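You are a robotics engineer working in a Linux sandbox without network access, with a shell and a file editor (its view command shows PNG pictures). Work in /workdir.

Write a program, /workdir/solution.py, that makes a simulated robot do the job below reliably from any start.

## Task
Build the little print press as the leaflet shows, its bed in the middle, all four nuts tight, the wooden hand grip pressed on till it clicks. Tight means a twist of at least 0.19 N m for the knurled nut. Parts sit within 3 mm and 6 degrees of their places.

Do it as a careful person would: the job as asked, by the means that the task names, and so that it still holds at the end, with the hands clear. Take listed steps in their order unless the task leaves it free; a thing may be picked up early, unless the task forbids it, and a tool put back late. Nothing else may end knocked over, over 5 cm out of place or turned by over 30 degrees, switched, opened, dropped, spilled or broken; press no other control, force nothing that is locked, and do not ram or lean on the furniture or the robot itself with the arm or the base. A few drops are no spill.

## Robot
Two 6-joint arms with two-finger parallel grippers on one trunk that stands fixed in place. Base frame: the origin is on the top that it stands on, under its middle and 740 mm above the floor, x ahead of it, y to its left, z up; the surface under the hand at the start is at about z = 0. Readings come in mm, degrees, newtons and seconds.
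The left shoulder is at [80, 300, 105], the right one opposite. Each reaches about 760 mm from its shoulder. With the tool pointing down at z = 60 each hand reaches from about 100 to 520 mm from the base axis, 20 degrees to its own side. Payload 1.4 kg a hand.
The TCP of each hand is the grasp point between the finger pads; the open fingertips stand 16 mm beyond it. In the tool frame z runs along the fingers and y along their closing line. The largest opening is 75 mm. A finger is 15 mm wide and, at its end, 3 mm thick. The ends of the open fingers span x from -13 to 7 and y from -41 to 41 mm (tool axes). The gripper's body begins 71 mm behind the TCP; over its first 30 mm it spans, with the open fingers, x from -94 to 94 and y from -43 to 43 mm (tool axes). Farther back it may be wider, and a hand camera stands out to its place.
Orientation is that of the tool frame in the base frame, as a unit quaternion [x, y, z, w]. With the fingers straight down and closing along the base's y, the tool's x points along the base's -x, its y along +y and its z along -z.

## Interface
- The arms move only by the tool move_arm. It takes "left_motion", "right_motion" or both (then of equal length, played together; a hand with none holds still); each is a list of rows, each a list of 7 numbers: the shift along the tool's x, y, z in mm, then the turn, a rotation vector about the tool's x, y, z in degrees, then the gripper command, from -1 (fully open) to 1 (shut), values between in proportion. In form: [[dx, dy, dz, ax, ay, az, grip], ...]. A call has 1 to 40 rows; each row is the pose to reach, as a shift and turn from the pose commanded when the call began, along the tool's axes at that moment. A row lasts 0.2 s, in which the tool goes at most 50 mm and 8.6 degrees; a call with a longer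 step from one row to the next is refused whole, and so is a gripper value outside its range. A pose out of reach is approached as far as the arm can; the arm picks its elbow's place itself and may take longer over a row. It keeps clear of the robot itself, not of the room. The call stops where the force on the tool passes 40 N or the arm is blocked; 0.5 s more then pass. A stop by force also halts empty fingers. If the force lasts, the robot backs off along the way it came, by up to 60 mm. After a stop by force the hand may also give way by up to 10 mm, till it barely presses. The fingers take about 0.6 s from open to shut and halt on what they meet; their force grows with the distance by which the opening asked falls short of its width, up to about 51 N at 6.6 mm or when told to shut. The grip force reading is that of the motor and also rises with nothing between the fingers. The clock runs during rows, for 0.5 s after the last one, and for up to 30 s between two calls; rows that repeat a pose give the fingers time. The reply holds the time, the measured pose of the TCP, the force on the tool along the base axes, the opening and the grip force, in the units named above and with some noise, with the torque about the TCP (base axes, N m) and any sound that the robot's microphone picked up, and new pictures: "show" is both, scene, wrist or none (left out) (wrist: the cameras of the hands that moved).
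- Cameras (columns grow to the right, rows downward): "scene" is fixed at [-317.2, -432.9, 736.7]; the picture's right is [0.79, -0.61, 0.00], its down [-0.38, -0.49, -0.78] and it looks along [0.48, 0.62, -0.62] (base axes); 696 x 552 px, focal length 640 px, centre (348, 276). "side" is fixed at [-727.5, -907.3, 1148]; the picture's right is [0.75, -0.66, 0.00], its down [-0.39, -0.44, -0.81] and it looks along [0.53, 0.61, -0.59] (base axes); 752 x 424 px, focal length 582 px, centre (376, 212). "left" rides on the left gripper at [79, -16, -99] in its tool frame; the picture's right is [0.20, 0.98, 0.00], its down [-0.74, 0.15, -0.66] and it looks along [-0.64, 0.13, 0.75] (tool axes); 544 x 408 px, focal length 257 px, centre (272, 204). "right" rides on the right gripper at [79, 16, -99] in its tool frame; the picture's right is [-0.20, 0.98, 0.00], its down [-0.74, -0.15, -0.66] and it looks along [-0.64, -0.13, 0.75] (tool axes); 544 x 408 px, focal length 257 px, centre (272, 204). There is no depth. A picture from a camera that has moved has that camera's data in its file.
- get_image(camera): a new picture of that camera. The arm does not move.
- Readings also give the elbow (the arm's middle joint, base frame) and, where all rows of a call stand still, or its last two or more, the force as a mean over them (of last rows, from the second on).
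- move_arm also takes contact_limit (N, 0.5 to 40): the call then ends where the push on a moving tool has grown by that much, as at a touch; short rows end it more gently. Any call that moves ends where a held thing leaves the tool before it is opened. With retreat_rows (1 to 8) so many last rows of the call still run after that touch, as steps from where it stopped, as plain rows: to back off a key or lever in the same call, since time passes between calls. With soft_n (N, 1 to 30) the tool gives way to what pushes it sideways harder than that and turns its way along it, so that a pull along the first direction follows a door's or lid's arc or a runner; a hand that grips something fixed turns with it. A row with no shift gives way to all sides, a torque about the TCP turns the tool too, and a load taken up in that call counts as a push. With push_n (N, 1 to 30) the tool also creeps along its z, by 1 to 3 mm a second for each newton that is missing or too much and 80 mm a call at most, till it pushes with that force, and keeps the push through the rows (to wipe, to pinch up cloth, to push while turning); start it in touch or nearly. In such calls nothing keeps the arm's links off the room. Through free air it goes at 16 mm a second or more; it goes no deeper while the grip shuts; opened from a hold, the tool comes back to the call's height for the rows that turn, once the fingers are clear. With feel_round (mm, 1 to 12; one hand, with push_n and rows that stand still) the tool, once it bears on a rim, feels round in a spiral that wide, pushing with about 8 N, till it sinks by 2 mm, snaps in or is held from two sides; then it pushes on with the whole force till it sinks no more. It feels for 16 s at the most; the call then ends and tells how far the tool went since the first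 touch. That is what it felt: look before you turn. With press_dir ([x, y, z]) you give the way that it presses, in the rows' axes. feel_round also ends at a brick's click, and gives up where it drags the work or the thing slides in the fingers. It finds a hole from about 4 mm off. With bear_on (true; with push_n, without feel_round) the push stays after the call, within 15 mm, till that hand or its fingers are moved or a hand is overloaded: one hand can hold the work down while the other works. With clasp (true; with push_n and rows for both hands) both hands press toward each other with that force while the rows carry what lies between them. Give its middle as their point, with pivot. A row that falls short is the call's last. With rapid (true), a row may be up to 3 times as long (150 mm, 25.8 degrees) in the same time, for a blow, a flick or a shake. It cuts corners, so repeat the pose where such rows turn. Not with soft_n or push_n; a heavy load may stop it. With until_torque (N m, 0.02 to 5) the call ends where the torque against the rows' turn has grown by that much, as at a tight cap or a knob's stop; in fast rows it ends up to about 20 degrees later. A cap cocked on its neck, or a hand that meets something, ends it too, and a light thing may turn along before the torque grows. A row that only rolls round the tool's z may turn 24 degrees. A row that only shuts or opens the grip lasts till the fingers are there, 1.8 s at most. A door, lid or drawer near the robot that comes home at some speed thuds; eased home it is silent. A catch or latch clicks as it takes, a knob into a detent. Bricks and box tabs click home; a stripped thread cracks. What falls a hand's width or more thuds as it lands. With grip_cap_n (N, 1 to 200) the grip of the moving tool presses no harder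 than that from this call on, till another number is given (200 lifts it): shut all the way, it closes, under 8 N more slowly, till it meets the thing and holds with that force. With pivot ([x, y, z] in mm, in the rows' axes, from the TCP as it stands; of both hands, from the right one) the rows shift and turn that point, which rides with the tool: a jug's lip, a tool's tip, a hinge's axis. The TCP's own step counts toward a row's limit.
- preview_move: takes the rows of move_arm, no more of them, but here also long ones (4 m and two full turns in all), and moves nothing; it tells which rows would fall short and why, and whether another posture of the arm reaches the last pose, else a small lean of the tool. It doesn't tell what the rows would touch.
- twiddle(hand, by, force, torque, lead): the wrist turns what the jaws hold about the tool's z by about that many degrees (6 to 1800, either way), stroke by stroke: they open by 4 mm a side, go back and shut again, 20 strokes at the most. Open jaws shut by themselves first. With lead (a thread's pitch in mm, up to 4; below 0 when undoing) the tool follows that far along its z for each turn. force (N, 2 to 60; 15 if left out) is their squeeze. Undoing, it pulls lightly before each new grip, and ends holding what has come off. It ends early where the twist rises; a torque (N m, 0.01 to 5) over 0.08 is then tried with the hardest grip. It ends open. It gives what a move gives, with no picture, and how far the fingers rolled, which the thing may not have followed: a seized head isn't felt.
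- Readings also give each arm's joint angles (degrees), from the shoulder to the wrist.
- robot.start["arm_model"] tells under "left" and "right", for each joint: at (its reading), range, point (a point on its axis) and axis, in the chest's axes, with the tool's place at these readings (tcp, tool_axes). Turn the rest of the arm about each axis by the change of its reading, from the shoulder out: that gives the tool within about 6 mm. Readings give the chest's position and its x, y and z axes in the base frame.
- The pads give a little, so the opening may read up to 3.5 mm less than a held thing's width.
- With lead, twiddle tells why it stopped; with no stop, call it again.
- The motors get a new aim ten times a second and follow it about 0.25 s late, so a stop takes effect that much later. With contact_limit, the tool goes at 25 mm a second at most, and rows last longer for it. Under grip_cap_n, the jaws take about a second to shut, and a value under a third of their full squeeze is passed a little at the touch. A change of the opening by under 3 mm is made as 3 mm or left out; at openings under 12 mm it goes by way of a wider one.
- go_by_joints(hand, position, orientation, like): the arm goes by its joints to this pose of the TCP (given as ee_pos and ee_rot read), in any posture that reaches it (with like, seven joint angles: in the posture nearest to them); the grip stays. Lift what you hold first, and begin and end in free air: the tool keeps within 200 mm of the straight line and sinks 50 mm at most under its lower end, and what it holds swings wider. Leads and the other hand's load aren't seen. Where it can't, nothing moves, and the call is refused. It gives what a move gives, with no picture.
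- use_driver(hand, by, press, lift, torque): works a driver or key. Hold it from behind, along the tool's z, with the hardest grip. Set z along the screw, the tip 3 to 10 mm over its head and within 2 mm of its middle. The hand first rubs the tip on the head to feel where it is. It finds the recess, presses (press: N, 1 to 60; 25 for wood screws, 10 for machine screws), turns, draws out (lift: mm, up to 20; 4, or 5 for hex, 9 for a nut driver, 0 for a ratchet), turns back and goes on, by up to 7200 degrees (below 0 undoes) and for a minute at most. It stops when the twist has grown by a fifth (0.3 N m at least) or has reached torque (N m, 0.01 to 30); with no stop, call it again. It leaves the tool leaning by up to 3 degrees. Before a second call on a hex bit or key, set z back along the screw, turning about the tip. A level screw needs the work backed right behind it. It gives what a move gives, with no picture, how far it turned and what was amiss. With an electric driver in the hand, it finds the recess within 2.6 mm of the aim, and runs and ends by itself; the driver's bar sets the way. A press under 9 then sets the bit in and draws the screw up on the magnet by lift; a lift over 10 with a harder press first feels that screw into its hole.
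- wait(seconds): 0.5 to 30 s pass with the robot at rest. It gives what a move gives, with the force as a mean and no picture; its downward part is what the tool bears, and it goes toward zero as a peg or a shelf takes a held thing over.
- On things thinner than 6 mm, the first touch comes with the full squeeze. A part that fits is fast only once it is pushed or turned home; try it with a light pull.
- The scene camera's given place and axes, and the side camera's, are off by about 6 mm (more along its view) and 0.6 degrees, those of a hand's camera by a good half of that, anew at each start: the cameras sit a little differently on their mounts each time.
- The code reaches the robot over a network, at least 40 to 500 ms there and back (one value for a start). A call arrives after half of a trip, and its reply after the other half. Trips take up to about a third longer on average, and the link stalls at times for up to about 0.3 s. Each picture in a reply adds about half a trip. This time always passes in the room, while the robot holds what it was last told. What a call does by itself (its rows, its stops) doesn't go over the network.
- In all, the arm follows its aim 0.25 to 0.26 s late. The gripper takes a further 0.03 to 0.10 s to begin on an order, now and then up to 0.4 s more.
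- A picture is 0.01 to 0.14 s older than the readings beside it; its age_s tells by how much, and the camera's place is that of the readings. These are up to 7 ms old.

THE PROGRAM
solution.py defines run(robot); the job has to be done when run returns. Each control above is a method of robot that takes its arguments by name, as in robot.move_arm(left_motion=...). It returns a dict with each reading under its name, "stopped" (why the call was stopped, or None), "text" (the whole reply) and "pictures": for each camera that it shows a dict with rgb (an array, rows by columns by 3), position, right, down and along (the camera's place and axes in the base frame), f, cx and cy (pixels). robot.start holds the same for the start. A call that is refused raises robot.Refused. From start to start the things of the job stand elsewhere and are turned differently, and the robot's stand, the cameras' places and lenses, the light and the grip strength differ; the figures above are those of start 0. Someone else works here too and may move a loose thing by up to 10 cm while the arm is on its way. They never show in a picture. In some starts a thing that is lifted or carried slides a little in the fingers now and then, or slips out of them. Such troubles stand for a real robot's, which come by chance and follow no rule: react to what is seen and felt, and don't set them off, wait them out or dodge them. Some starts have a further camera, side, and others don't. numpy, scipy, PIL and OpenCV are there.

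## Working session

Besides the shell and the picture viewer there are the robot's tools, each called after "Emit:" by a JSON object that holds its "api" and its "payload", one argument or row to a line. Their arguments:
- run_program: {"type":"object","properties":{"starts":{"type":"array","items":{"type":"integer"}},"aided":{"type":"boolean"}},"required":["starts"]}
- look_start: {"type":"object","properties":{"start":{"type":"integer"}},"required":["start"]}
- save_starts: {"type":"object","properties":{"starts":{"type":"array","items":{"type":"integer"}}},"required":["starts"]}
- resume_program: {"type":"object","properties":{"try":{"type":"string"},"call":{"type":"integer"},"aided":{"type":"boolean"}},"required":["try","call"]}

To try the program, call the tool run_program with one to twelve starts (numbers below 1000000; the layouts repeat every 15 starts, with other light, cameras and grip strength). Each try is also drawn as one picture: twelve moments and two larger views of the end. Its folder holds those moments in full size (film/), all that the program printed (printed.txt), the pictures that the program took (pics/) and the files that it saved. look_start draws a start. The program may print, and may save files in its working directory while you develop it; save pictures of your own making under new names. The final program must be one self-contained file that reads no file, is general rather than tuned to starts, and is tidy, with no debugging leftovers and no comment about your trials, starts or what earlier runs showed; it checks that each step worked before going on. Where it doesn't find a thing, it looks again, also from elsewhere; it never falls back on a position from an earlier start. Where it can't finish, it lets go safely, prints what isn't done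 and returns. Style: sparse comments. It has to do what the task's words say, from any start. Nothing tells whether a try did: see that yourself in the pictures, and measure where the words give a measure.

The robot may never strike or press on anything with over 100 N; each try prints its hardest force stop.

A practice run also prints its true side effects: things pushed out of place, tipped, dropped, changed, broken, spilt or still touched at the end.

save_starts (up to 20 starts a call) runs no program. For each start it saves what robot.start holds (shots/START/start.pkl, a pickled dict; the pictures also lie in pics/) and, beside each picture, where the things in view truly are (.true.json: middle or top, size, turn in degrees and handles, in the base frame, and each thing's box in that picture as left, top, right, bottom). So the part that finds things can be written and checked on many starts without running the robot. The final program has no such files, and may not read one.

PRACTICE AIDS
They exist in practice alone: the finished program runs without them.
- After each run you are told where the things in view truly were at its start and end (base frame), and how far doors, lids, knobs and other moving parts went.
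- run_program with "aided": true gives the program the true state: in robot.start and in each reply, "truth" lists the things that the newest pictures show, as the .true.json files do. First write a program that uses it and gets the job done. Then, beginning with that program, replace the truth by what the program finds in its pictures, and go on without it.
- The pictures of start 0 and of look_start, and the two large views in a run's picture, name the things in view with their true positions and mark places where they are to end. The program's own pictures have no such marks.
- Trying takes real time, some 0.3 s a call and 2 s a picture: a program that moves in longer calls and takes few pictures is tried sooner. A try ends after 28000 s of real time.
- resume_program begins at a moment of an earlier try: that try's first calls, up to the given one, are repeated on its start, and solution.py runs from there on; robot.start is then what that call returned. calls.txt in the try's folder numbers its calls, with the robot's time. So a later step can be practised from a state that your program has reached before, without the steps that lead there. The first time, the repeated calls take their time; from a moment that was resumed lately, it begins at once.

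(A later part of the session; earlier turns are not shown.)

```bash
cd /workdir; cat src/a_geom.py src/b_parts.py
```

```text
"""Assemble the little print press with two soft arms, guided by the hand cameras."""
import collections
import itertools

import cv2
import numpy as np
from scipy import ndimage
from scipy.spatial.transform import Rotation


# ---------------------------------------------------------------- geometry (mm, 4x4 poses)

EYE = np.eye(3)
UP = EYE[2]
RNG = np.random.default_rng(0)


def pose(rot=EYE, pos=(0, 0, 0)):
    m = np.eye(4)
    m[:3, :3], m[:3, 3] = rot, pos
    return m


def shift(x=0.0, y=0.0, z=0.0):
    return pose(pos=(x, y, z))


def turn(axis, degrees):
    c, s = np.cos(np.radians(degrees)), np.sin(np.radians(degrees))
    i, j = (axis + 1) % 3, (axis + 2) % 3
    m = np.eye(4)
    m[i, i], m[i, j], m[j, i], m[j, j] = c, -s, s, c
    return m


def flat(x, y, z, yaw):
    return shift(x, y, z) @ turn(2, yaw)


def inv(m):
    return pose(m[:3, :3].T, -m[:3, :3].T @ m[:3, 3])


def carry(m, points):
    return np.asarray(points) @ m[:3, :3].T + m[:3, 3]


def exp6(x):
    return pose(cv2.Rodrigues(np.array(x[3:], float))[0], x[:3])


def log6(m):
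    return np.r_[m[:3, 3], Rotation.from_matrix(m[:3, :3]).as_rotvec()]


def adjoint(m):
    """Takes a small motion from the axes of m into the axes that m is given in."""
    a = np.zeros((6, 6))
    a[:3, :3] = a[3:, 3:] = m[:3, :3]
    a[:3, 3:] = np.cross(EYE, m[:3, 3]) @ m[:3, :3]
    return a


def spread(mm, degrees):
    return np.diag(np.r_[np.broadcast_to(mm, 3), np.radians(np.broadcast_to(degrees, 3))] ** 2)


def apart(a, b):
    x = log6(inv(a) @ b)
    return np.linalg.norm(x[:3]), np.degrees(np.linalg.norm(x[3:]))


def between(a, b, mm, degrees):
    """Poses on the straight way from a to b, without a."""
    x = log6(inv(a) @ b)
    n = int(max(1, np.ceil(np.linalg.norm(x[:3]) / mm), np.ceil(np.degrees(np.linalg.norm(x[3:])) / degrees)))
    return [a @ exp6(x * i / n) for i in range(1, n + 1)]


def heading(m):
    return np.degrees(np.arctan2(m[1, 0], m[0, 0]))


def wrap(degrees, period=360):
    return (degrees + period / 2) % period - period / 2


DOWN = turn(1, 180)


def pointing(yaw, pitch=0.0, lean=0.0):
    """The tool's attitude: camera behind, looking along yaw, fingers pitched forward and leant aside."""
    return turn(2, yaw) @ turn(0, lean) @ turn(1, -pitch) @ DOWN


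class Shape:
    """Boxes and rods along the axes, with the edges that a camera can find on them."""

    def __init__(self, colour=None):
        self.colour = colour
        self.centres, self.halves, self.axes = np.zeros((0, 3)), np.zeros((0, 3)), np.zeros((0, 3))
        self.painted = np.zeros(0, bool)
        self.lines, self.limbs = [], []

    def solid(self, centre, half, axis=None, painted=True):
        self.centres, self.halves = np.vstack([self.centres, centre]), np.vstack([self.halves, half])
        self.axes = np.vstack([self.axes, np.zeros(3) if axis is None else EYE[axis]])
        self.painted = np.r_[self.painted, painted]
        return self

    def line(self, p, q, step=3.0):
        p, d = np.array(p, float), np.subtract(q, p)
        n = max(1, int(np.linalg.norm(d) / step))
        self.lines.append((p + np.outer(np.arange(n) + 0.5, d / n), np.tile(d / np.linalg.norm(d), (n, 1)), np.zeros((n, 3))))
        return self

    def loop(self, corners, step=3.0):
        for p, q in zip(corners, np.roll(corners, -1, 0)):
            self.line(p, q, step)
        return self

    def ring(self, centre, axis, radius, n=14):
        a = (np.arange(n)[:, None] + 0.5) * 2 * np.pi / n
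        u, v = EYE[(axis + 1) % 3], EYE[(axis + 2) % 3]
        self.lines.append((centre + radius * (np.cos(a) * u + np.sin(a) * v), np.cos(a) * v - np.sin(a) * u, np.zeros((n, 3))))
        return self

    def prism(self, outline, half_width, step=3.0):
        """Edges of an outline in x and z, drawn out along y."""
        for y in (-half_width, half_width):
            self.loop([(x, y, z) for x, z in outline], step)
        for x, z in outline:
            self.line((x, -half_width, z), (x, half_width, z), step * 0.7)
        return self

    def slab(self, half_x, half_y, bottom, top, step=3.0):
        self.solid((0, 0, (bottom + top) / 2), (half_x, half_y, (top - bottom) / 2))
        return self.prism([(-half_x, bottom), (half_x, bottom), (half_x, top), (-half_x, top)], half_y, step)

    def rod(self, centre, axis, radius, low, high, step=3.0, painted=True):
        middle = np.array(centre, float) + EYE[axis] * (low + high) / 2
        self.solid(middle, np.where(EYE[axis] > 0, (high - low) / 2, radius), axis, painted)
        n = max(1, int((high - low) / step))
        self.limbs.append((middle, axis, radius, ((np.arange(n) + 0.5) / n - 0.5) * (high - low)))
        return self

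    def edges(self, eye):
        """Points on the edges, their directions, the way out for those on a rod's side, and each edge's number."""
        lines = list(self.lines)
        for middle, axis, radius, along in self.limbs:
            out = (eye - middle) * (1 - EYE[axis])
            k = min(1.0, radius / np.linalg.norm(out))
            out /= np.linalg.norm(out)
            for side in (1, -1):
                rim = np.tile(k * out + side * np.sqrt(1 - k * k) * np.cross(EYE[axis], out), (len(along), 1))
                lines.append((middle + radius * rim + np.outer(along, EYE[axis]), np.tile(EYE[axis], (len(along), 1)), rim))
        numbers = np.repeat(np.arange(len(lines)), [len(line[0]) for line in lines])
        return *map(np.vstack, zip(*lines)), numbers

    def entry(self, eye, points, grow=0.0):
        """For each solid and ray from eye to a point (reached at 1): where the ray goes in."""
        d = points - eye
        d = np.where(np.abs(d) < 1e-9, 1e-9, d)[None]
        o, half = (eye - self.centres)[:, None], self.halves[:, None] + grow
        a, b = (-half - o) / d, (half - o) / d
        near, far = np.minimum(a, b).max(2), np.maximum(a, b).min(2)
        rods = self.axes.any(1)
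        if rods.any():
            across = 1 - self.axes[rods][:, None]
            dd, od = (d * d * across).sum(2), (o[rods] * d * across).sum(2)
            root = od * od - dd * ((o[rods] ** 2 * across).sum(2) - (half[rods] * across).max(2) ** 2)
            width = np.sqrt(np.maximum(root, 0))
            near[rods] = np.where(root > 0, np.maximum(near[rods], (-od - width) / dd), np.inf)
            far[rods] = np.minimum(far[rods], (width - od) / dd)
        return np.where((near < far) & (far > 0), near, np.inf)

    def distance(self, points):
        d = np.abs(points[None] - self.centres[:, None])
        q = d - self.halves[:, None]
        rods = self.axes.any(1)
        if rods.any():
            axes, half = self.axes[rods][:, None], self.halves[rods][:, None]
            radial = np.sqrt((d[rods] ** 2 * (1 - axes)).sum(2)) - (half * (1 - axes)).max(2)
            q[rods] = np.stack([radial, (q[rods] * axes).sum(2), np.full_like(radial, -1e3)], 2)
        return (np.sqrt((np.maximum(q, 0) ** 2).sum(2)) + np.minimum(q.max(2), 0)).min(0)

    def bounds(self):
        return (self.centres - self.halves).min(0), (self.centres + self.halves).max(0)

    def corners(self):
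        return np.array(list(itertools.product(*np.transpose(self.bounds()))))

    def core(self):
        """Points spread through the painted solids."""
        points = RNG.uniform(*self.bounds(), (6000, 3))
        paint = Shape()
        for i in np.flatnonzero(self.painted):
            paint.solid(self.centres[i], self.halves[i], self.axes[i].argmax() if self.axes[i].any() else None)
        return points[paint.distance(points) < 0][:400]

    def hull(self):
        """Points on the outside, for clearance checks."""
        points = np.vstack([self.edges(eye)[0] for eye in ((500, 900, 0), (-500, 0, 900))])[::2]
        return np.c_[points, np.zeros(len(points))]


# ---------------------------------------------------------------- the kit

PLATE, POST_TOP = 14.0, 109.0
POST_X, POST_Y, FORK_X, FORK_Y = 52.0, 28.0, 31.2, 64.9
SIGNS = list(itertools.product((1, -1), repeat=2))


def base_shape():
    shape = Shape("black").slab(69.3, 89.5, 1.5, PLATE, 4)
    floor, top = PLATE + 21.8, PLATE + 34.6
    fork = ((-8.2, PLATE), (8.2, PLATE), (8.2, top), (3.6, top), (3.6, floor), (-3.6, floor), (-3.6, top), (-8.2, top))
    for sx, sy in SIGNS:
        x, y = sx * POST_X, sy * POST_Y
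        shape.rod((x, y, 0), 2, 3.95, PLATE + 1, POST_TOP - 3, 4, False).ring((x, y, POST_TOP), 2, 3.0, 14)
        shape.solid((x, y, POST_TOP - 1.5), (3.3, 3.3, 1.5), 2, False)
        x, y = sx * FORK_X, sy * FORK_Y
        shape.solid((x, y, (PLATE + floor) / 2), (2.4, 8.2, (floor - PLATE) / 2))
        for side in (1, -1):
            shape.solid((x, y + side * 5.9, (PLATE + top) / 2), (2.4, 2.3, (top - PLATE) / 2))
            shape.loop([(x + side * 2.4, y + dy, z) for dy, z in fork], 5)
    return shape


def block_shape(colour, height, notch):
    shape = Shape(colour).solid((0, 0, (height - notch) / 2), (40, 8, (height - notch) / 2))
    cut = [(4.6, height), (4.6, height - notch), (-4.6, height - notch), (-4.6, height)] if notch else []
    shape.prism([(-39.85, 0), (39.85, 0), (39.85, height)] + cut + [(-39.85, height)], 7.88, 2.5)
    for side in (1, -1):
        if notch:
            shape.solid((side * 22.3, 0, height - notch / 2), (17.7, 8, notch / 2))
        shape.ring((side * POST_Y, 0, height), 2, 4.7, 20)
    return shape


def roller_shape(colour, radius, face, half, pin, back, front):
    shape = Shape(colour).rod((0, 0, 0), 0, radius, 1 - half, half - 1, 5).solid((0, 0, 0), (half, face, face), 0, False)
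    for side, end in ((-1, back), (1, front)):
        shape.ring((side * half, 0, 0), 0, face, int(14 + 2 * radius)).ring((side * end, 0, 0), 0, pin - 0.7, 8)
        shape.rod((0, 0, 0), 0, pin, *sorted((side * half, side * end)), 3, False)
    return shape


def bed_shape():
    return Shape("clay").slab(85.8, 27.75, 0, 8).loop([(30.8, 18.6, 8), (-30.8, 18.6, 8), (-30.8, -18.6, 8), (30.8, -18.6, 8)])


def nut_shape():
    shape = Shape("black").rod((0, 0, 0), 2, 12.8, 6, 16, 2).solid((0, 0, 3), (8, 8, 3), 2)
    return shape.ring((0, 0, 16), 2, 12.8, 40).ring((0, 0, 6), 2, 12.8, 40).ring((0, 0, 16), 2, 4.5, 20)


def wheel_shape():
    shape = Shape("walnut").rod((0, 0, 0), 0, 26, -9.5, 9.5, 2).ring((-9.5, 0, 0), 0, 4.4, 16)
    shape.rod((0, 0, 0), 0, 9.8, 9.5, 13.7, 2, False).ring((13.7, 0, 0), 0, 9.8, 20)
    return shape.ring((-9.5, 0, 0), 0, 26, 50).ring((9.5, 0, 0), 0, 26, 50)


def rack_shape():
    """The board and cradles round the brass roller."""
    shape = Shape().solid((0, 20, 2.5), (73, 106, 2.5))
    for side, (y, x) in itertools.product((1, -1), ((-60, 50), (0, 50), (55, 32), (105, 32))):
        shape.solid((side * x, y, 13), (4, 8, 13))
    return shape


class Kind:
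    """A sort of part. Its x runs along it, and the fingers always close along its y.

    perch: the height of its origin on its stand. along, lows: where the fingertips may take it.
    turns: the turns that leave it as it was. seats: its places on the base. entry: how far from
    its seat it first meets its guides.
    """

    def __init__(self, name, shape, count=1, perch=0, width=0, along=(0,), lows=(), turns=((0, 0), (180, 0)),
                 seats=(), entry=0.0, stand=None):
        self.name, self.shape, self.count, self.perch, self.width = name, shape, count, perch, width
        self.seats, self.entry, self.stand, self.home = seats, entry, stand, self
        self.turns = [(turn(2, yaw) @ turn(0, roll), abs(roll) / 20) for yaw, roll in turns]
        self.rolls = any(roll for yaw, roll in turns)
        self.size = np.ptp(shape.bounds(), axis=0).max()
        self.span = min(self.size / 2, 45) if self.size > 55 else 0
        self.core, self.hull = shape.core(), shape.hull()
        self.grips = []
        for yaw in (0,) if any(yaw for yaw, roll in turns) else (0, 180):
            for s, low, pitch in itertools.product(along, lows, PITCHES):
                attitude = pointing(yaw, pitch)
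                tips = carry(attitude, [(7.5, 0, 16), (-5, 0, 16), (-17, 0, 2)])[:, 2].min()
                grip = shift(s - 10 * attitude[0, 2], 0, low - tips) @ attitude
                cost = abs(s - along[0]) / 18 + abs(low - lows[0]) / 6 + (abs(pitch - 10) / 22) ** 1.5
                self.grips.append((cost, grip))
        self.grips.sort(key=lambda option: option[0])

    def height_over_floor(self, at):
        if self.rolls and abs(at[2, 0]) < 0.5:
            return self.width / 2
        return -(self.shape.corners() @ at[2, :3].round()).min() if self.seats else 0.0


PITCHES = (-45, -30, -20, -10, 0, 8, 15, 22, 30, 40, 50)
ROLLS = (0, 15, -15, 30, -30)
ROLLING = tuple(itertools.product((0, 180), ROLLS))
BLOCK_ALONG = (0, 8, -8, 16, -16)


def block_seats(level):
    return [flat(side * POST_X, 0, PLATE + level, 90) for side in (1, -1)]


BASE = Kind("press base", base_shape())
LEAFLET = Shape().solid((45, 0, 150), (55, 222, 160))
SHORT = Kind("short bearing block", block_shape("teal", 21.9, 8.7), 2, 0, 16, BLOCK_ALONG, (10, 13),
             seats=block_seats(0), entry=POST_TOP - PLATE)
GUIDE = Kind("white guide roller", roller_shape("white", 5.6, 4.9, 28.1, 3.0, 38, 38), 2, 21, 12, (0, 10, -10), (-3.5,),
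             ROLLING, [flat(0, side * FORK_Y, PLATE + 24.2, 0) for side in (1, -1)], 16.5)
STEEL = Kind("steel roller", roller_shape("grey", 12.9, 12.2, 43, 3.9, 61, 61), 1, 22, 26, (0, 7, -7, 14), (-8, -6),
             ROLLING, [flat(0, 0, PLATE + 17.2, 0)], 17.5)
BED = Kind("bed", bed_shape(), 1, 13, 56, (0, 15, -15, 30, -30, 42, -42, 48, -48), (-2.5, 2),
           seats=[flat(0, 0, PLATE + 30.2, 90)], entry=4.5, stand=Shape().solid((0, 0, 6.5), (60, 22, 6.5)))
LINO = Kind("lino block", Shape("grey").slab(29.9, 17.9, 0, 8, 2), 1, 0, 36, (0, 10, -10), (4.5,),
            seats=[flat(0, 0, PLATE + 35.7, 90)], entry=3)
TALL = Kind("tall bearing block", block_shape("red", 38.4, 8.4), 2, 0, 16, BLOCK_ALONG, (22, 27),
            seats=block_seats(22), entry=POST_TOP - PLATE - 22)
BRASS = Kind("brass roller", roller_shape("brass", 12.9, 12.2, 43, 3.9, 61, 80), 1, 22, 26, (0, 7, -7, 14, -14), (-8, -6),
             tuple((0, roll) for roll in ROLLS), [flat(0, 0, PLATE + 56.1, yaw) for yaw in (0, 180)], 17.5, rack_shape())
YOKE = Kind("yoke", block_shape("yellow", 19.8, 0), 2, 0, 16, BLOCK_ALONG, (11,),
            seats=block_seats(60.5), entry=POST_TOP - PLATE - 60.5)
NUT = Kind("nut", nut_shape(), 4, 0, 25, (0,), (7,), tuple((yaw, 0) for yaw in range(0, 360, 20)),
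           [shift(sx * POST_X, sy * POST_Y, PLATE + 80.5) for sx, sy in SIGNS], POST_TOP - PLATE - 80.5)
WHEEL = Kind("hand grip", wheel_shape(), 1, 35, 52, (0,), (-8,), ((0, 0), (0, 30), (0, -30)),
             [flat(side * 72.5, 0, PLATE + 56.1, 90 - 90 * side) for side in (1, -1)], 17,
             Shape().solid((0, 0, 9), (17, 30, 9)))
GUIDE.home = STEEL.home = BRASS
PARTS = (SHORT, GUIDE, STEEL, BED, LINO, TALL, BRASS, YOKE, NUT, WHEEL)
```

```bash
cd /workdir; cat src/c_vision.py src/d_body.py
```

```text
# ---------------------------------------------------------------- pictures

def ramp(x, low, high):
    return np.clip((x - low) / (high - low), 0, 1)


# How much a pixel looks like each paint, from log(R/G), log(B/G) and log(G) less those of the table.
PAINTS = {
    "teal": lambda a, b, g: ramp(-a, 0.4, 0.7),
    "red": lambda a, b, g: ramp(a, 0.32, 0.55),
    "yellow": lambda a, b, g: ramp(-b, 0.25, 0.55) * ramp(-a, -0.35, -0.25),
    "brass": lambda a, b, g: ramp(-b, 0.12, 0.35) * ramp(-a, -0.45, -0.3),
    "black": lambda a, b, g: ramp(b - a, 0.2, 0.45) * ramp(-g, 0.0, 0.35) * ramp(a, -0.6, -0.45),
    "grey": lambda a, b, g: ramp(b - a, 0.2, 0.45) * ramp(g, -0.85, -0.5) * ramp(a, -0.6, -0.45),
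    "white": lambda a, b, g: ramp(b - a, 0.2, 0.42) * ramp(g, -0.3, 0.1) * ramp(a, -0.6, -0.45),
    "clay": lambda a, b, g: ramp(a + 0.4 * b, 0.05, 0.12) * ramp(-a, -0.45, -0.33) * ramp(g, -1.3, -0.9),
    "walnut": lambda a, b, g: ramp(-g + 2 * (a + 0.6 * b), 0.55, 1.0) * ramp(-a, -0.5, -0.35) * ramp(a, -0.13, -0.03),
    "paper": lambda a, b, g: ramp(b - a, 0.3, 0.48) * ramp(g, -0.7, -0.4),
}
GAMMA = 2.2


def blur(image, sigma):
    return cv2.GaussianBlur(image, (0, 0), sigma)


def lookup(image, uv, how=cv2.INTER_LINEAR):
    return cv2.remap(image, np.asarray(uv, np.float32), None, how, borderMode=cv2.BORDER_CONSTANT)


class View:
    """One picture, with the maps that searching and fitting need."""

    def __init__(self, picture):
        self.rgb = np.asarray(picture["rgb"], np.float32)
        self.f, self.centre = picture["f"], np.array([picture["cx"], picture["cy"]]) - 0.5
        axes = np.c_[picture["right"], picture["down"], picture["along"]]
        self.camera = pose(Rotation.from_matrix(axes).as_matrix(), picture["position"])
        self.free = np.zeros(self.rgb.shape[:2], np.uint8)
        self.free[3:-3, 3:-3] = 1
        log = np.log(blur(self.rgb, 0.7) + 6)
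        tint = np.dstack([log[..., 0] - log[..., 1], log[..., 2] - log[..., 1], log[..., 1]])
        wood = tint[::4, ::4].reshape(-1, 3)
        wood = wood[(np.abs(wood - (0.3, -0.52, 4.9)) < (0.13, 0.18, 0.75)).all(1)]
        self.tint = tint - np.float32(np.median(wood, 0) if len(wood) > 150 else (0.29, -0.48, 4.85))
        self.smooth = blur(self.rgb, 0.6)
        gx, gy = (cv2.Sobel(self.smooth, -1, *order, scale=1 / 8) for order in ((1, 0), (0, 1)))
        xx, yy, xy = (gx * gx).sum(2), (gy * gy).sum(2), (gx * gy).sum(2)
        self.grain = np.dstack([xx - yy, 2 * xy]) / (xx + yy + 60)[..., None]
        self.linear = blur(255 * (self.rgb / 255) ** GAMMA, 0.5)
        self.paints = {}

    def paint(self, colour):
        if colour not in self.paints:
            self.paints[colour] = PAINTS[colour](*self.tint.transpose(2, 0, 1)).astype(np.float32)
        return self.paints[colour]

    def project(self, points):
        return points[..., :2] / np.maximum(points[..., 2:], 1) * self.f + self.centre

    def rays(self, uv):
        uv = np.asarray(uv, float)
        return np.concatenate([(uv - self.centre) / self.f, np.ones_like(uv[..., :1])], -1)

    def on_level(self, uv, z):
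        d = self.rays(uv) @ self.camera[:3, :3].T
        return self.camera[:3, 3] + d * (z - self.camera[2, 3]) / np.minimum(d[..., 2:], -1e-3)

    def shows(self, points):
        return lookup(self.free, self.project(points)[None], cv2.INTER_NEAREST)[0] > 0

    def cover(self, points, margin):
        """Rule out the pixels within the hull of these points (camera axes)."""
        points = points[points[:, 2] > 5]
        if len(points) > 2:
            hull = cv2.convexHull(np.int32(np.clip(self.project(points), -3000, 3000).round()))
            cv2.fillConvexPoly(self.free, hull, 0)
            cv2.polylines(self.free, [hull], True, 0, 2 * margin)


class Outline:
    """The edges of a shape that should show, given its pose in the camera's axes."""

    def __init__(self, view, shape, seen, others):
        eye = inv(seen)[:3, 3]
        points, tangents, outs, numbers = shape.edges(eye)
        self.whole = shape.entry(eye, points, -0.3).min(0, initial=np.inf) >= 1
        keep = self.whole & view.shows(carry(seen, points))
        for other, at in others:
            if keep.any():
                own = inv(at) @ seen
                hidden = other.entry(carry(own, eye), carry(own, points[keep]), 0.8).min(0) < 1
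                keep[np.flatnonzero(keep)[hidden]] = False
        self.share = keep.sum() / max(1, self.whole.sum())
        points, tangents, outs, numbers = points[keep], tangents[keep], outs[keep], numbers[keep]
        uv = view.project(carry(seen, points))
        along = view.project(carry(seen, points + 0.1 * tangents)) - uv
        length = np.linalg.norm(along, axis=1)
        keep = length > 0.008 * view.f / np.linalg.norm(eye)
        self.points, self.uv, self.outs = points[keep], uv[keep], outs[keep]
        self.members = numbers[keep, None] == np.unique(numbers[keep])
        self.weights = self.members @ (self.members.sum(0) + 3.0) ** -0.5
        self.normals = (along[keep] / length[keep, None])[:, ::-1] * (1, -1)
        self.inward = np.zeros(len(self.uv))
        if shape.colour and len(self.uv):
            for side in (1, -1):
                ends = carry(inv(seen), view.rays(self.uv + 1.2 * side * self.normals))
                hits = shape.entry(eye, ends)
                self.inward += side * (np.isfinite(hits.min(0)) & shape.painted[hits.argmin(0)])

    def slopes(self, view, seen):
        """How a small motion of the shape moves each edge across itself, in pixels."""
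        p = carry(seen, self.points)
        push = np.c_[self.normals, -(self.normals * p[:, :2]).sum(1) / p[:, 2]] * view.f / p[:, 2:] @ seen[:3, :3]
        return np.c_[push, np.cross(self.points, push)]

    def match(self, view, reach):
        """Offset and strength of the nearest clear edge across each sample."""
        t = np.arange(-reach - 1.5, reach + 1.51, 0.5)
        across = self.uv[:, None] + t[:, None] * self.normals[:, None]
        along = self.normals[:, None, ::-1] * (1, -1)
        slope = []
        for image in (view.smooth, view.linear):
            profile = sum(lookup(image, across + k * along, cv2.INTER_CUBIC) for k in (-1, 0, 1)) / 3
            slope.append(np.linalg.norm(profile[:, 2:] - profile[:, :-2], axis=2))
        t, rows = t[2:-2], np.arange(len(self.uv))
        before, here, after = slope[1][:, :-2], slope[1][:, 1:-1], slope[1][:, 2:]
        strength = slope[0][:, 1:-1] * ((here >= before) & (here > after))
        best = (np.sqrt(strength) * np.exp(-(t / reach) ** 2)).argmax(1)
        a, b, c = before[rows, best], here[rows, best], after[rows, best]
        offset = t[best] + 0.25 * (a - c) / np.minimum(a - 2 * b + c, -1e-6)
        return offset, np.sqrt(ramp(strength[rows, best], 3.5, 24))


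class Fit:
    """Where a shape stands in a picture: a wide search over the doubt, then a fit to the edges."""

    def __init__(self, view, shape, guess, doubt, others=(), search=True):
        self.view, self.shape, self.others = view, shape, others
        self.guess, self.seen, self.prior = guess, guess, np.linalg.inv(doubt)
        self.info, self.quality, self.colour, self.share = np.zeros((6, 6)), 0.0, 0.0, 0.0
        self.outline = Outline(view, shape, guess, others)
        if len(self.outline.uv) >= 12:
            if search:
                self.search(doubt)
            self.refine()

    def search(self, doubt):
        view, line = self.view, self.outline
        slopes = line.slopes(view, self.guess)
        gain = slopes.T @ slopes / len(slopes)
        width = np.sqrt(np.trace(gain @ doubt))
        if width < 0.8:
            return
        pick = RNG.permutation(len(slopes))[:170]
        points, (nx, ny), inward = line.points[pick], line.normals[pick].T, line.inward[pick]
        weights = np.c_[nx * nx - ny * ny, 2 * nx * ny, inward * nx, inward * ny] * line.weights[pick, None]
        weights = np.float32(weights / line.weights[pick].sum()).ravel()
        paint = view.paint(self.shape.colour) if self.shape.colour else np.zeros_like(view.free, np.float32)
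        maps = np.dstack([view.grain] + [cv2.Sobel(paint, -1, *o, scale=0.4) for o in ((1, 0), (0, 1))])
        maps *= view.free[..., None]
        tries = RNG.multivariate_normal(np.zeros(6), doubt * 1.5, 1600)
        tries[0] = 0
        sigma = np.clip(width / 3, 1.2, 6)
        while True:
            rot = self.guess[:3, :3] @ Rotation.from_rotvec(tries[:, 3:]).as_matrix()
            uv = view.project(points @ rot.transpose(0, 2, 1) + carry(self.guess, tries[:, :3])[:, None])
            score = lookup(blur(maps, sigma), uv).reshape(len(tries), -1) @ weights * np.hypot(1, 0.7 * sigma)
            score -= 0.005 * ((tries @ self.prior) * tries).sum(1)
            best = tries[np.argsort(-score)[:24]]
            if sigma < 0.9:
                break
            near = np.linalg.inv(self.prior * 2 + gain * 3 / sigma ** 2)
            tries = np.vstack([best, np.repeat(best, 28, 0) + RNG.multivariate_normal(np.zeros(6), near, 24 * 28)])
            sigma *= 0.7
        self.seen = self.guess @ exp6(best[0])

    def refine(self):
        view = self.view
        for reach in (2.5, 2.0, 1.5, 1.5):
            line = self.outline = Outline(view, self.shape, self.seen, self.others)
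            if len(line.uv) < 12:
                self.info, self.quality = np.zeros((6, 6)), 0.0
                return
            offset, strength = line.match(view, reach)
            slopes, x = line.slopes(view, self.seen), np.zeros(7)
            # Shading makes rods look thinner or thicker: that is the seventh unknown.
            slopes = np.c_[slopes, (slopes[:, :3] * line.outs).sum(1)]
            pull = np.r_[self.prior @ log6(inv(self.guess) @ self.seen), 0]
            for _ in range(4):
                weight = strength ** 2 / (1 + ((offset - slopes @ x) / (0.4 * reach)) ** 2) ** 2 / 0.3 ** 2
                # The samples of one edge share part of their error.
                shared = weight[:, None] * line.members
                weighted = weight[:, None] * slopes - shared @ (shared.T @ slopes / (shared.sum(0)[:, None] + 0.25 ** -2))
                info = weighted.T @ slopes + np.diag([0] * 6 + [3.0])
                x = np.linalg.solve(info + np.pad(self.prior, (0, 1)), weighted.T @ offset - pull)
            self.info = info[:6, :6] - np.outer(info[:6, 6], info[:6, 6]) / info[6, 6]
            self.seen = self.seen @ exp6(x[:6])
            self.quality = np.average(np.minimum(1, 2 * strength) * (np.abs(offset - slopes @ x) < 0.8), weights=line.weights)
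        self.share = line.share
        if self.shape.colour:
            self.weigh_colour()

    def merit(self):
        away = log6(inv(self.guess) @ self.seen)
        return self.quality + 0.3 * self.colour - 0.006 * away @ self.prior @ away

    def weigh_colour(self):
        """How much more of the paint lies inside the outline than just outside it."""
        view, line = self.view, self.outline
        rim = line.inward != 0
        if rim.any():
            inward = (line.inward[:, None] * line.normals)[rim]
            inside, deeper, outside = lookup(view.paint(self.shape.colour), [line.uv[rim] + k * inward for k in (2, 5, -2.5)])
            self.colour = np.mean(np.maximum(inside, deeper) - outside)


# ---------------------------------------------------------------- the arms' build

LINKS = ((20, 0, 0), (0, 0, 264), (245, 0, 60), (74, 0, 0), (0, 0, 0), (166.3, 0, -44))
JOINT_AXES = (2, 1, 1, 1, 2, 0)
LOW, HIGH = np.array([-173, -88, -88, -88, -88, -118]), np.array([148, 118, 85, 88, 88, 118])
OPEN = 75.0
# A finger's cross-sections: z, front x, back x, thickness.
FINGER = np.array([(16, 7.5, -5, 3), (2, 7.5, -17.3, 5), (-7, 7.5, -23.3, 6.5), (-31, 8, -41, 15.2),
                   (-53, 9, -67, 25), (-63, 10, -90, 25)])
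# Balls round the arm: the joint that carries each, its centre and its radius.
LINK_BALLS = ((1, (0, 0, 190), 38), (2, (0, 0, 0), 50), (2, (55, 0, 55), 48), (2, (120, 0, 60), 38), (2, (185, 0, 60), 38),
              (3, (0, 0, 0), 46), (3, (40, 0, 40), 36), (3, (74, 0, 55), 38), (3, (74, 0, 0), 38))


def frames(foot, q):
    """The frame of each joint, and last that of the tool."""
    m, out = shift(*foot), []
    for axis, angle, link in zip(JOINT_AXES, q, LINKS):
        m = m @ turn(axis, angle)
        out.append(m)
        m = m @ shift(*link)
    return out + [m @ turn(1, 90)]


def joints(foot, tool):
    """The joint angles for tool poses; a pose out of reach gets a stretched elbow."""
    wrist = tool[..., :3, :] @ (-44, 0, -166.3, 1) - foot
    swing = np.arctan2(wrist[..., 1], wrist[..., 0])
    c, s = np.cos(swing)[..., None], np.sin(swing)[..., None]
    ahead, aside = c * tool[..., 0, :] + s * tool[..., 1, :], c * tool[..., 1, :] - s * tool[..., 0, :]
    pitch = np.arctan2(-tool[..., 2, 2], ahead[..., 2])
    out = np.hypot(wrist[..., 0], wrist[..., 1]) - 20 - 74 * np.cos(pitch)
    up, fore = wrist[..., 2] + 74 * np.sin(pitch), np.hypot(245, 60)
    bend = np.arccos(np.clip((out ** 2 + up ** 2 - 264 ** 2 - fore ** 2) / (2 * 264 * fore), -1, 1))
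    shoulder = np.arctan2(out, up) - np.arctan2(fore * np.sin(bend), 264 + fore * np.cos(bend))
    elbow = bend - np.arctan2(245, 60)
    return np.degrees(np.stack([swing, shoulder, elbow, pitch - shoulder - elbow, np.arcsin(np.clip(aside[..., 2], -1, 1)),
                                np.arctan2(aside[..., 0], aside[..., 1])], -1))


def leeway(foot, q):
    """Degrees left to the nearest joint limit, or to a nearly stretched elbow."""
    q = q * (np.sign(foot[1]), 1, 1, 1, 1, 1)
    return np.minimum(np.minimum(q - LOW, HIGH - q).min(-1), (q[..., 2] + 56) / 2)


def jacobian(chain):
    """The tool's motion in its own axes for a degree of each joint."""
    back = inv(chain[-1])
    return np.radians(np.transpose([adjoint(back @ m)[:, 3 + axis] for m, axis in zip(chain, JOINT_AXES)]))


def gravity_load(chain):
    """Rough torque of the arm's weight on the shoulder, elbow and first two wrist joints (N m)."""
    at = [m[:3, 3] for m in chain]
    masses = (((at[1] + at[2]) / 2, 10), ((at[2] + at[3]) / 2, 10), (at[4], 7), (carry(chain[6], (-35, 0, -90)), 8))
    return np.array([np.cross(sum((p - at[j]) * weight for p, weight in masses[j - 1:]), -UP) @ chain[j][:3, JOINT_AXES[j]]
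                     for j in range(1, 5)]) / 1000


def finger_points():
    points = []
    for z in np.linspace(16, -63, 18):
        front, back, thick = (np.interp(-z, -FINGER[:, 0], FINGER[:, i]) for i in (1, 2, 3))
        points += [(x, y, z, 0) for x in np.linspace(back, front, int((front - back) / 5) + 2) for y in (0, thick)]
        points += [(x, y, z, 0) for y in np.linspace(0, thick, int(thick / 5) + 2)[1:-1] for x in (back, front)]
    return np.array(points)


FINGER_POINTS = finger_points()
PALM = np.array([(x, y, z, 6) for x in np.linspace(-87, 4, 12) for y in np.linspace(-44, 44, 12) for z in (-69, -82)
                 if z == -69 or abs(y) == 44 or x in (-87, 4)])


def housing_balls(sign):
    """The gripper's motor, the camera and its stick."""
    return np.array([(-44, 0, -105, 36), (-44, 0, -140, 36), (5, -8 * sign, -125, 16), (30, -11 * sign, -120, 14),
                     (55, -14 * sign, -115, 14), (85, -17 * sign, -107, 25)], float)


def hand_balls(sign, gap):
    finger = FINGER_POINTS + (0, gap / 2, 0, 0)
    return np.vstack([finger, finger * (1, -1, 1, 1), PALM, housing_balls(sign)])


def link_balls(chain):
    return np.array([(*carry(chain[j], centre), radius) for j, centre, radius in LINK_BALLS])


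def placed(m, balls):
    return np.c_[carry(m, balls[:, :3]), balls[:, 3]]


def finger_outline():
    """The open fingers' outline as the hand camera sees it."""
    shape = Shape().solid((0, 0, -80), (30, 40, 1))
    for side in (1, -1):
        inner = [(x, side * OPEN / 2, z) for x, z in ((7, 16), (-4.8, 16), (-17.3, 2), (-23.3, -7), (-37.3, -27))]
        outer = [(7, side * (OPEN / 2 + y), z) for y, z in ((0, 16), (2.55, 16), (6.35, -7), (15.1, -31))]
        for corners in (inner, outer):
            for p, q in zip(corners, corners[1:]):
                shape.line(p, q, 1.4)
    return shape


FINGERS = Kind("fingers", finger_outline())


def trunk_shape(feet):
    shape = Shape().solid((0, 0, 30), (58, 58, 30), 2).solid((-10, 0, 400), (42, 42, 400), 2)
    for x, y, z in feet:
        shape.solid((x, y, 32), (42, 42, 32), 2).solid((x + 8, y, z), (52, 52, 45), 2).solid((x, y, 2), (40, 102, 2))
    return shape


class Room:
    """What one arm has to keep clear of."""

    FAR = 36.0

    def __init__(self, arm, obstacles, left_edge):
        self.arm, self.left_edge = arm, left_edge
        self.obstacles = [(shape, inv(at)) for shape, at in obstacles]
        boxes = np.array([carry(at, shape.corners()) for shape, at in obstacles])
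        self.lows, self.highs = boxes.min(1), boxes.max(1)

    def gap_to(self, balls):
        points, radii = balls[:, :3], balls[:, 3]
        low, high = points - (radii + self.FAR)[:, None], points + (radii + self.FAR)[:, None]
        least = self.FAR
        for i in np.flatnonzero(((self.lows < high.max(0)) & (self.highs > low.min(0))).all(1)):
            near = ((high > self.lows[i]) & (low < self.highs[i])).all(1)
            if near.any():
                shape, back = self.obstacles[i]
                least = min(least, (shape.distance(carry(back, points[near])) - radii[near]).min())
        return least

    def clearance(self, q, hand):
        chain = frames(self.arm.foot, q)
        hand, links = placed(chain[-1], hand), link_balls(chain)
        both = np.vstack([hand, links])
        own = carry(inv(chain[1]), hand[:, :3])
        own[:, 2] -= np.clip(own[:, 2], 0, 264)
        return min((both[:, 2] - both[:, 3]).min(), self.left_edge - (both[:, 1] + both[:, 3]).max(),
                   (np.linalg.norm(own, axis=1) - hand[:, 3]).min() - 40, self.gap_to(hand), self.gap_to(links))

    def route(self, start, goal, hand):
        """Joint angles to pass on a clear way from start to goal, or None."""
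        ends = [(frames(self.arm.foot, q)[-1][:3, 3], self.clearance(q, hand) - 1.5) for q in (start, goal)]

        def clear(a, b):
            length, t = np.radians(np.abs(b - a)) @ (480, 450, 400, 260, 190, 110) + 1, 0.0
            while t < 1:
                q = a + t * (b - a)
                tcp = frames(self.arm.foot, q)[-1][:3, 3]
                spare = self.clearance(q, hand) - min(16, *(c + 0.2 * np.linalg.norm(tcp - p) for p, c in ends))
                if spare < 0:
                    return False
                t += (spare + 9) / length
            return True

        def tucked(q, share):
            return q + share * (np.r_[q[0], -8, -8, 75, 0, q[5]] - q)

        shares = sorted(itertools.product((0, 0.2, 0.45, 0.7, 1), repeat=2), key=sum)
        ways = [[tucked(start, a), tucked(goal, b)] for a, b in shares]
        ways += [[tucked(q, RNG.random()) + RNG.normal(0, (12, 14, 14, 10, 12, 25)) for q in (start, goal)] for _ in range(120)]
        for way in ways:
            stops = [start] + way + [goal]
            if leeway(self.arm.foot, np.array(way)).min() >= min(4, *leeway(self.arm.foot, np.array([start, goal]))) \
                    and all(clear(a, b) for a, b in zip(stops, stops[1:]) if np.any(a != b)):
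                return stops
        return None
```

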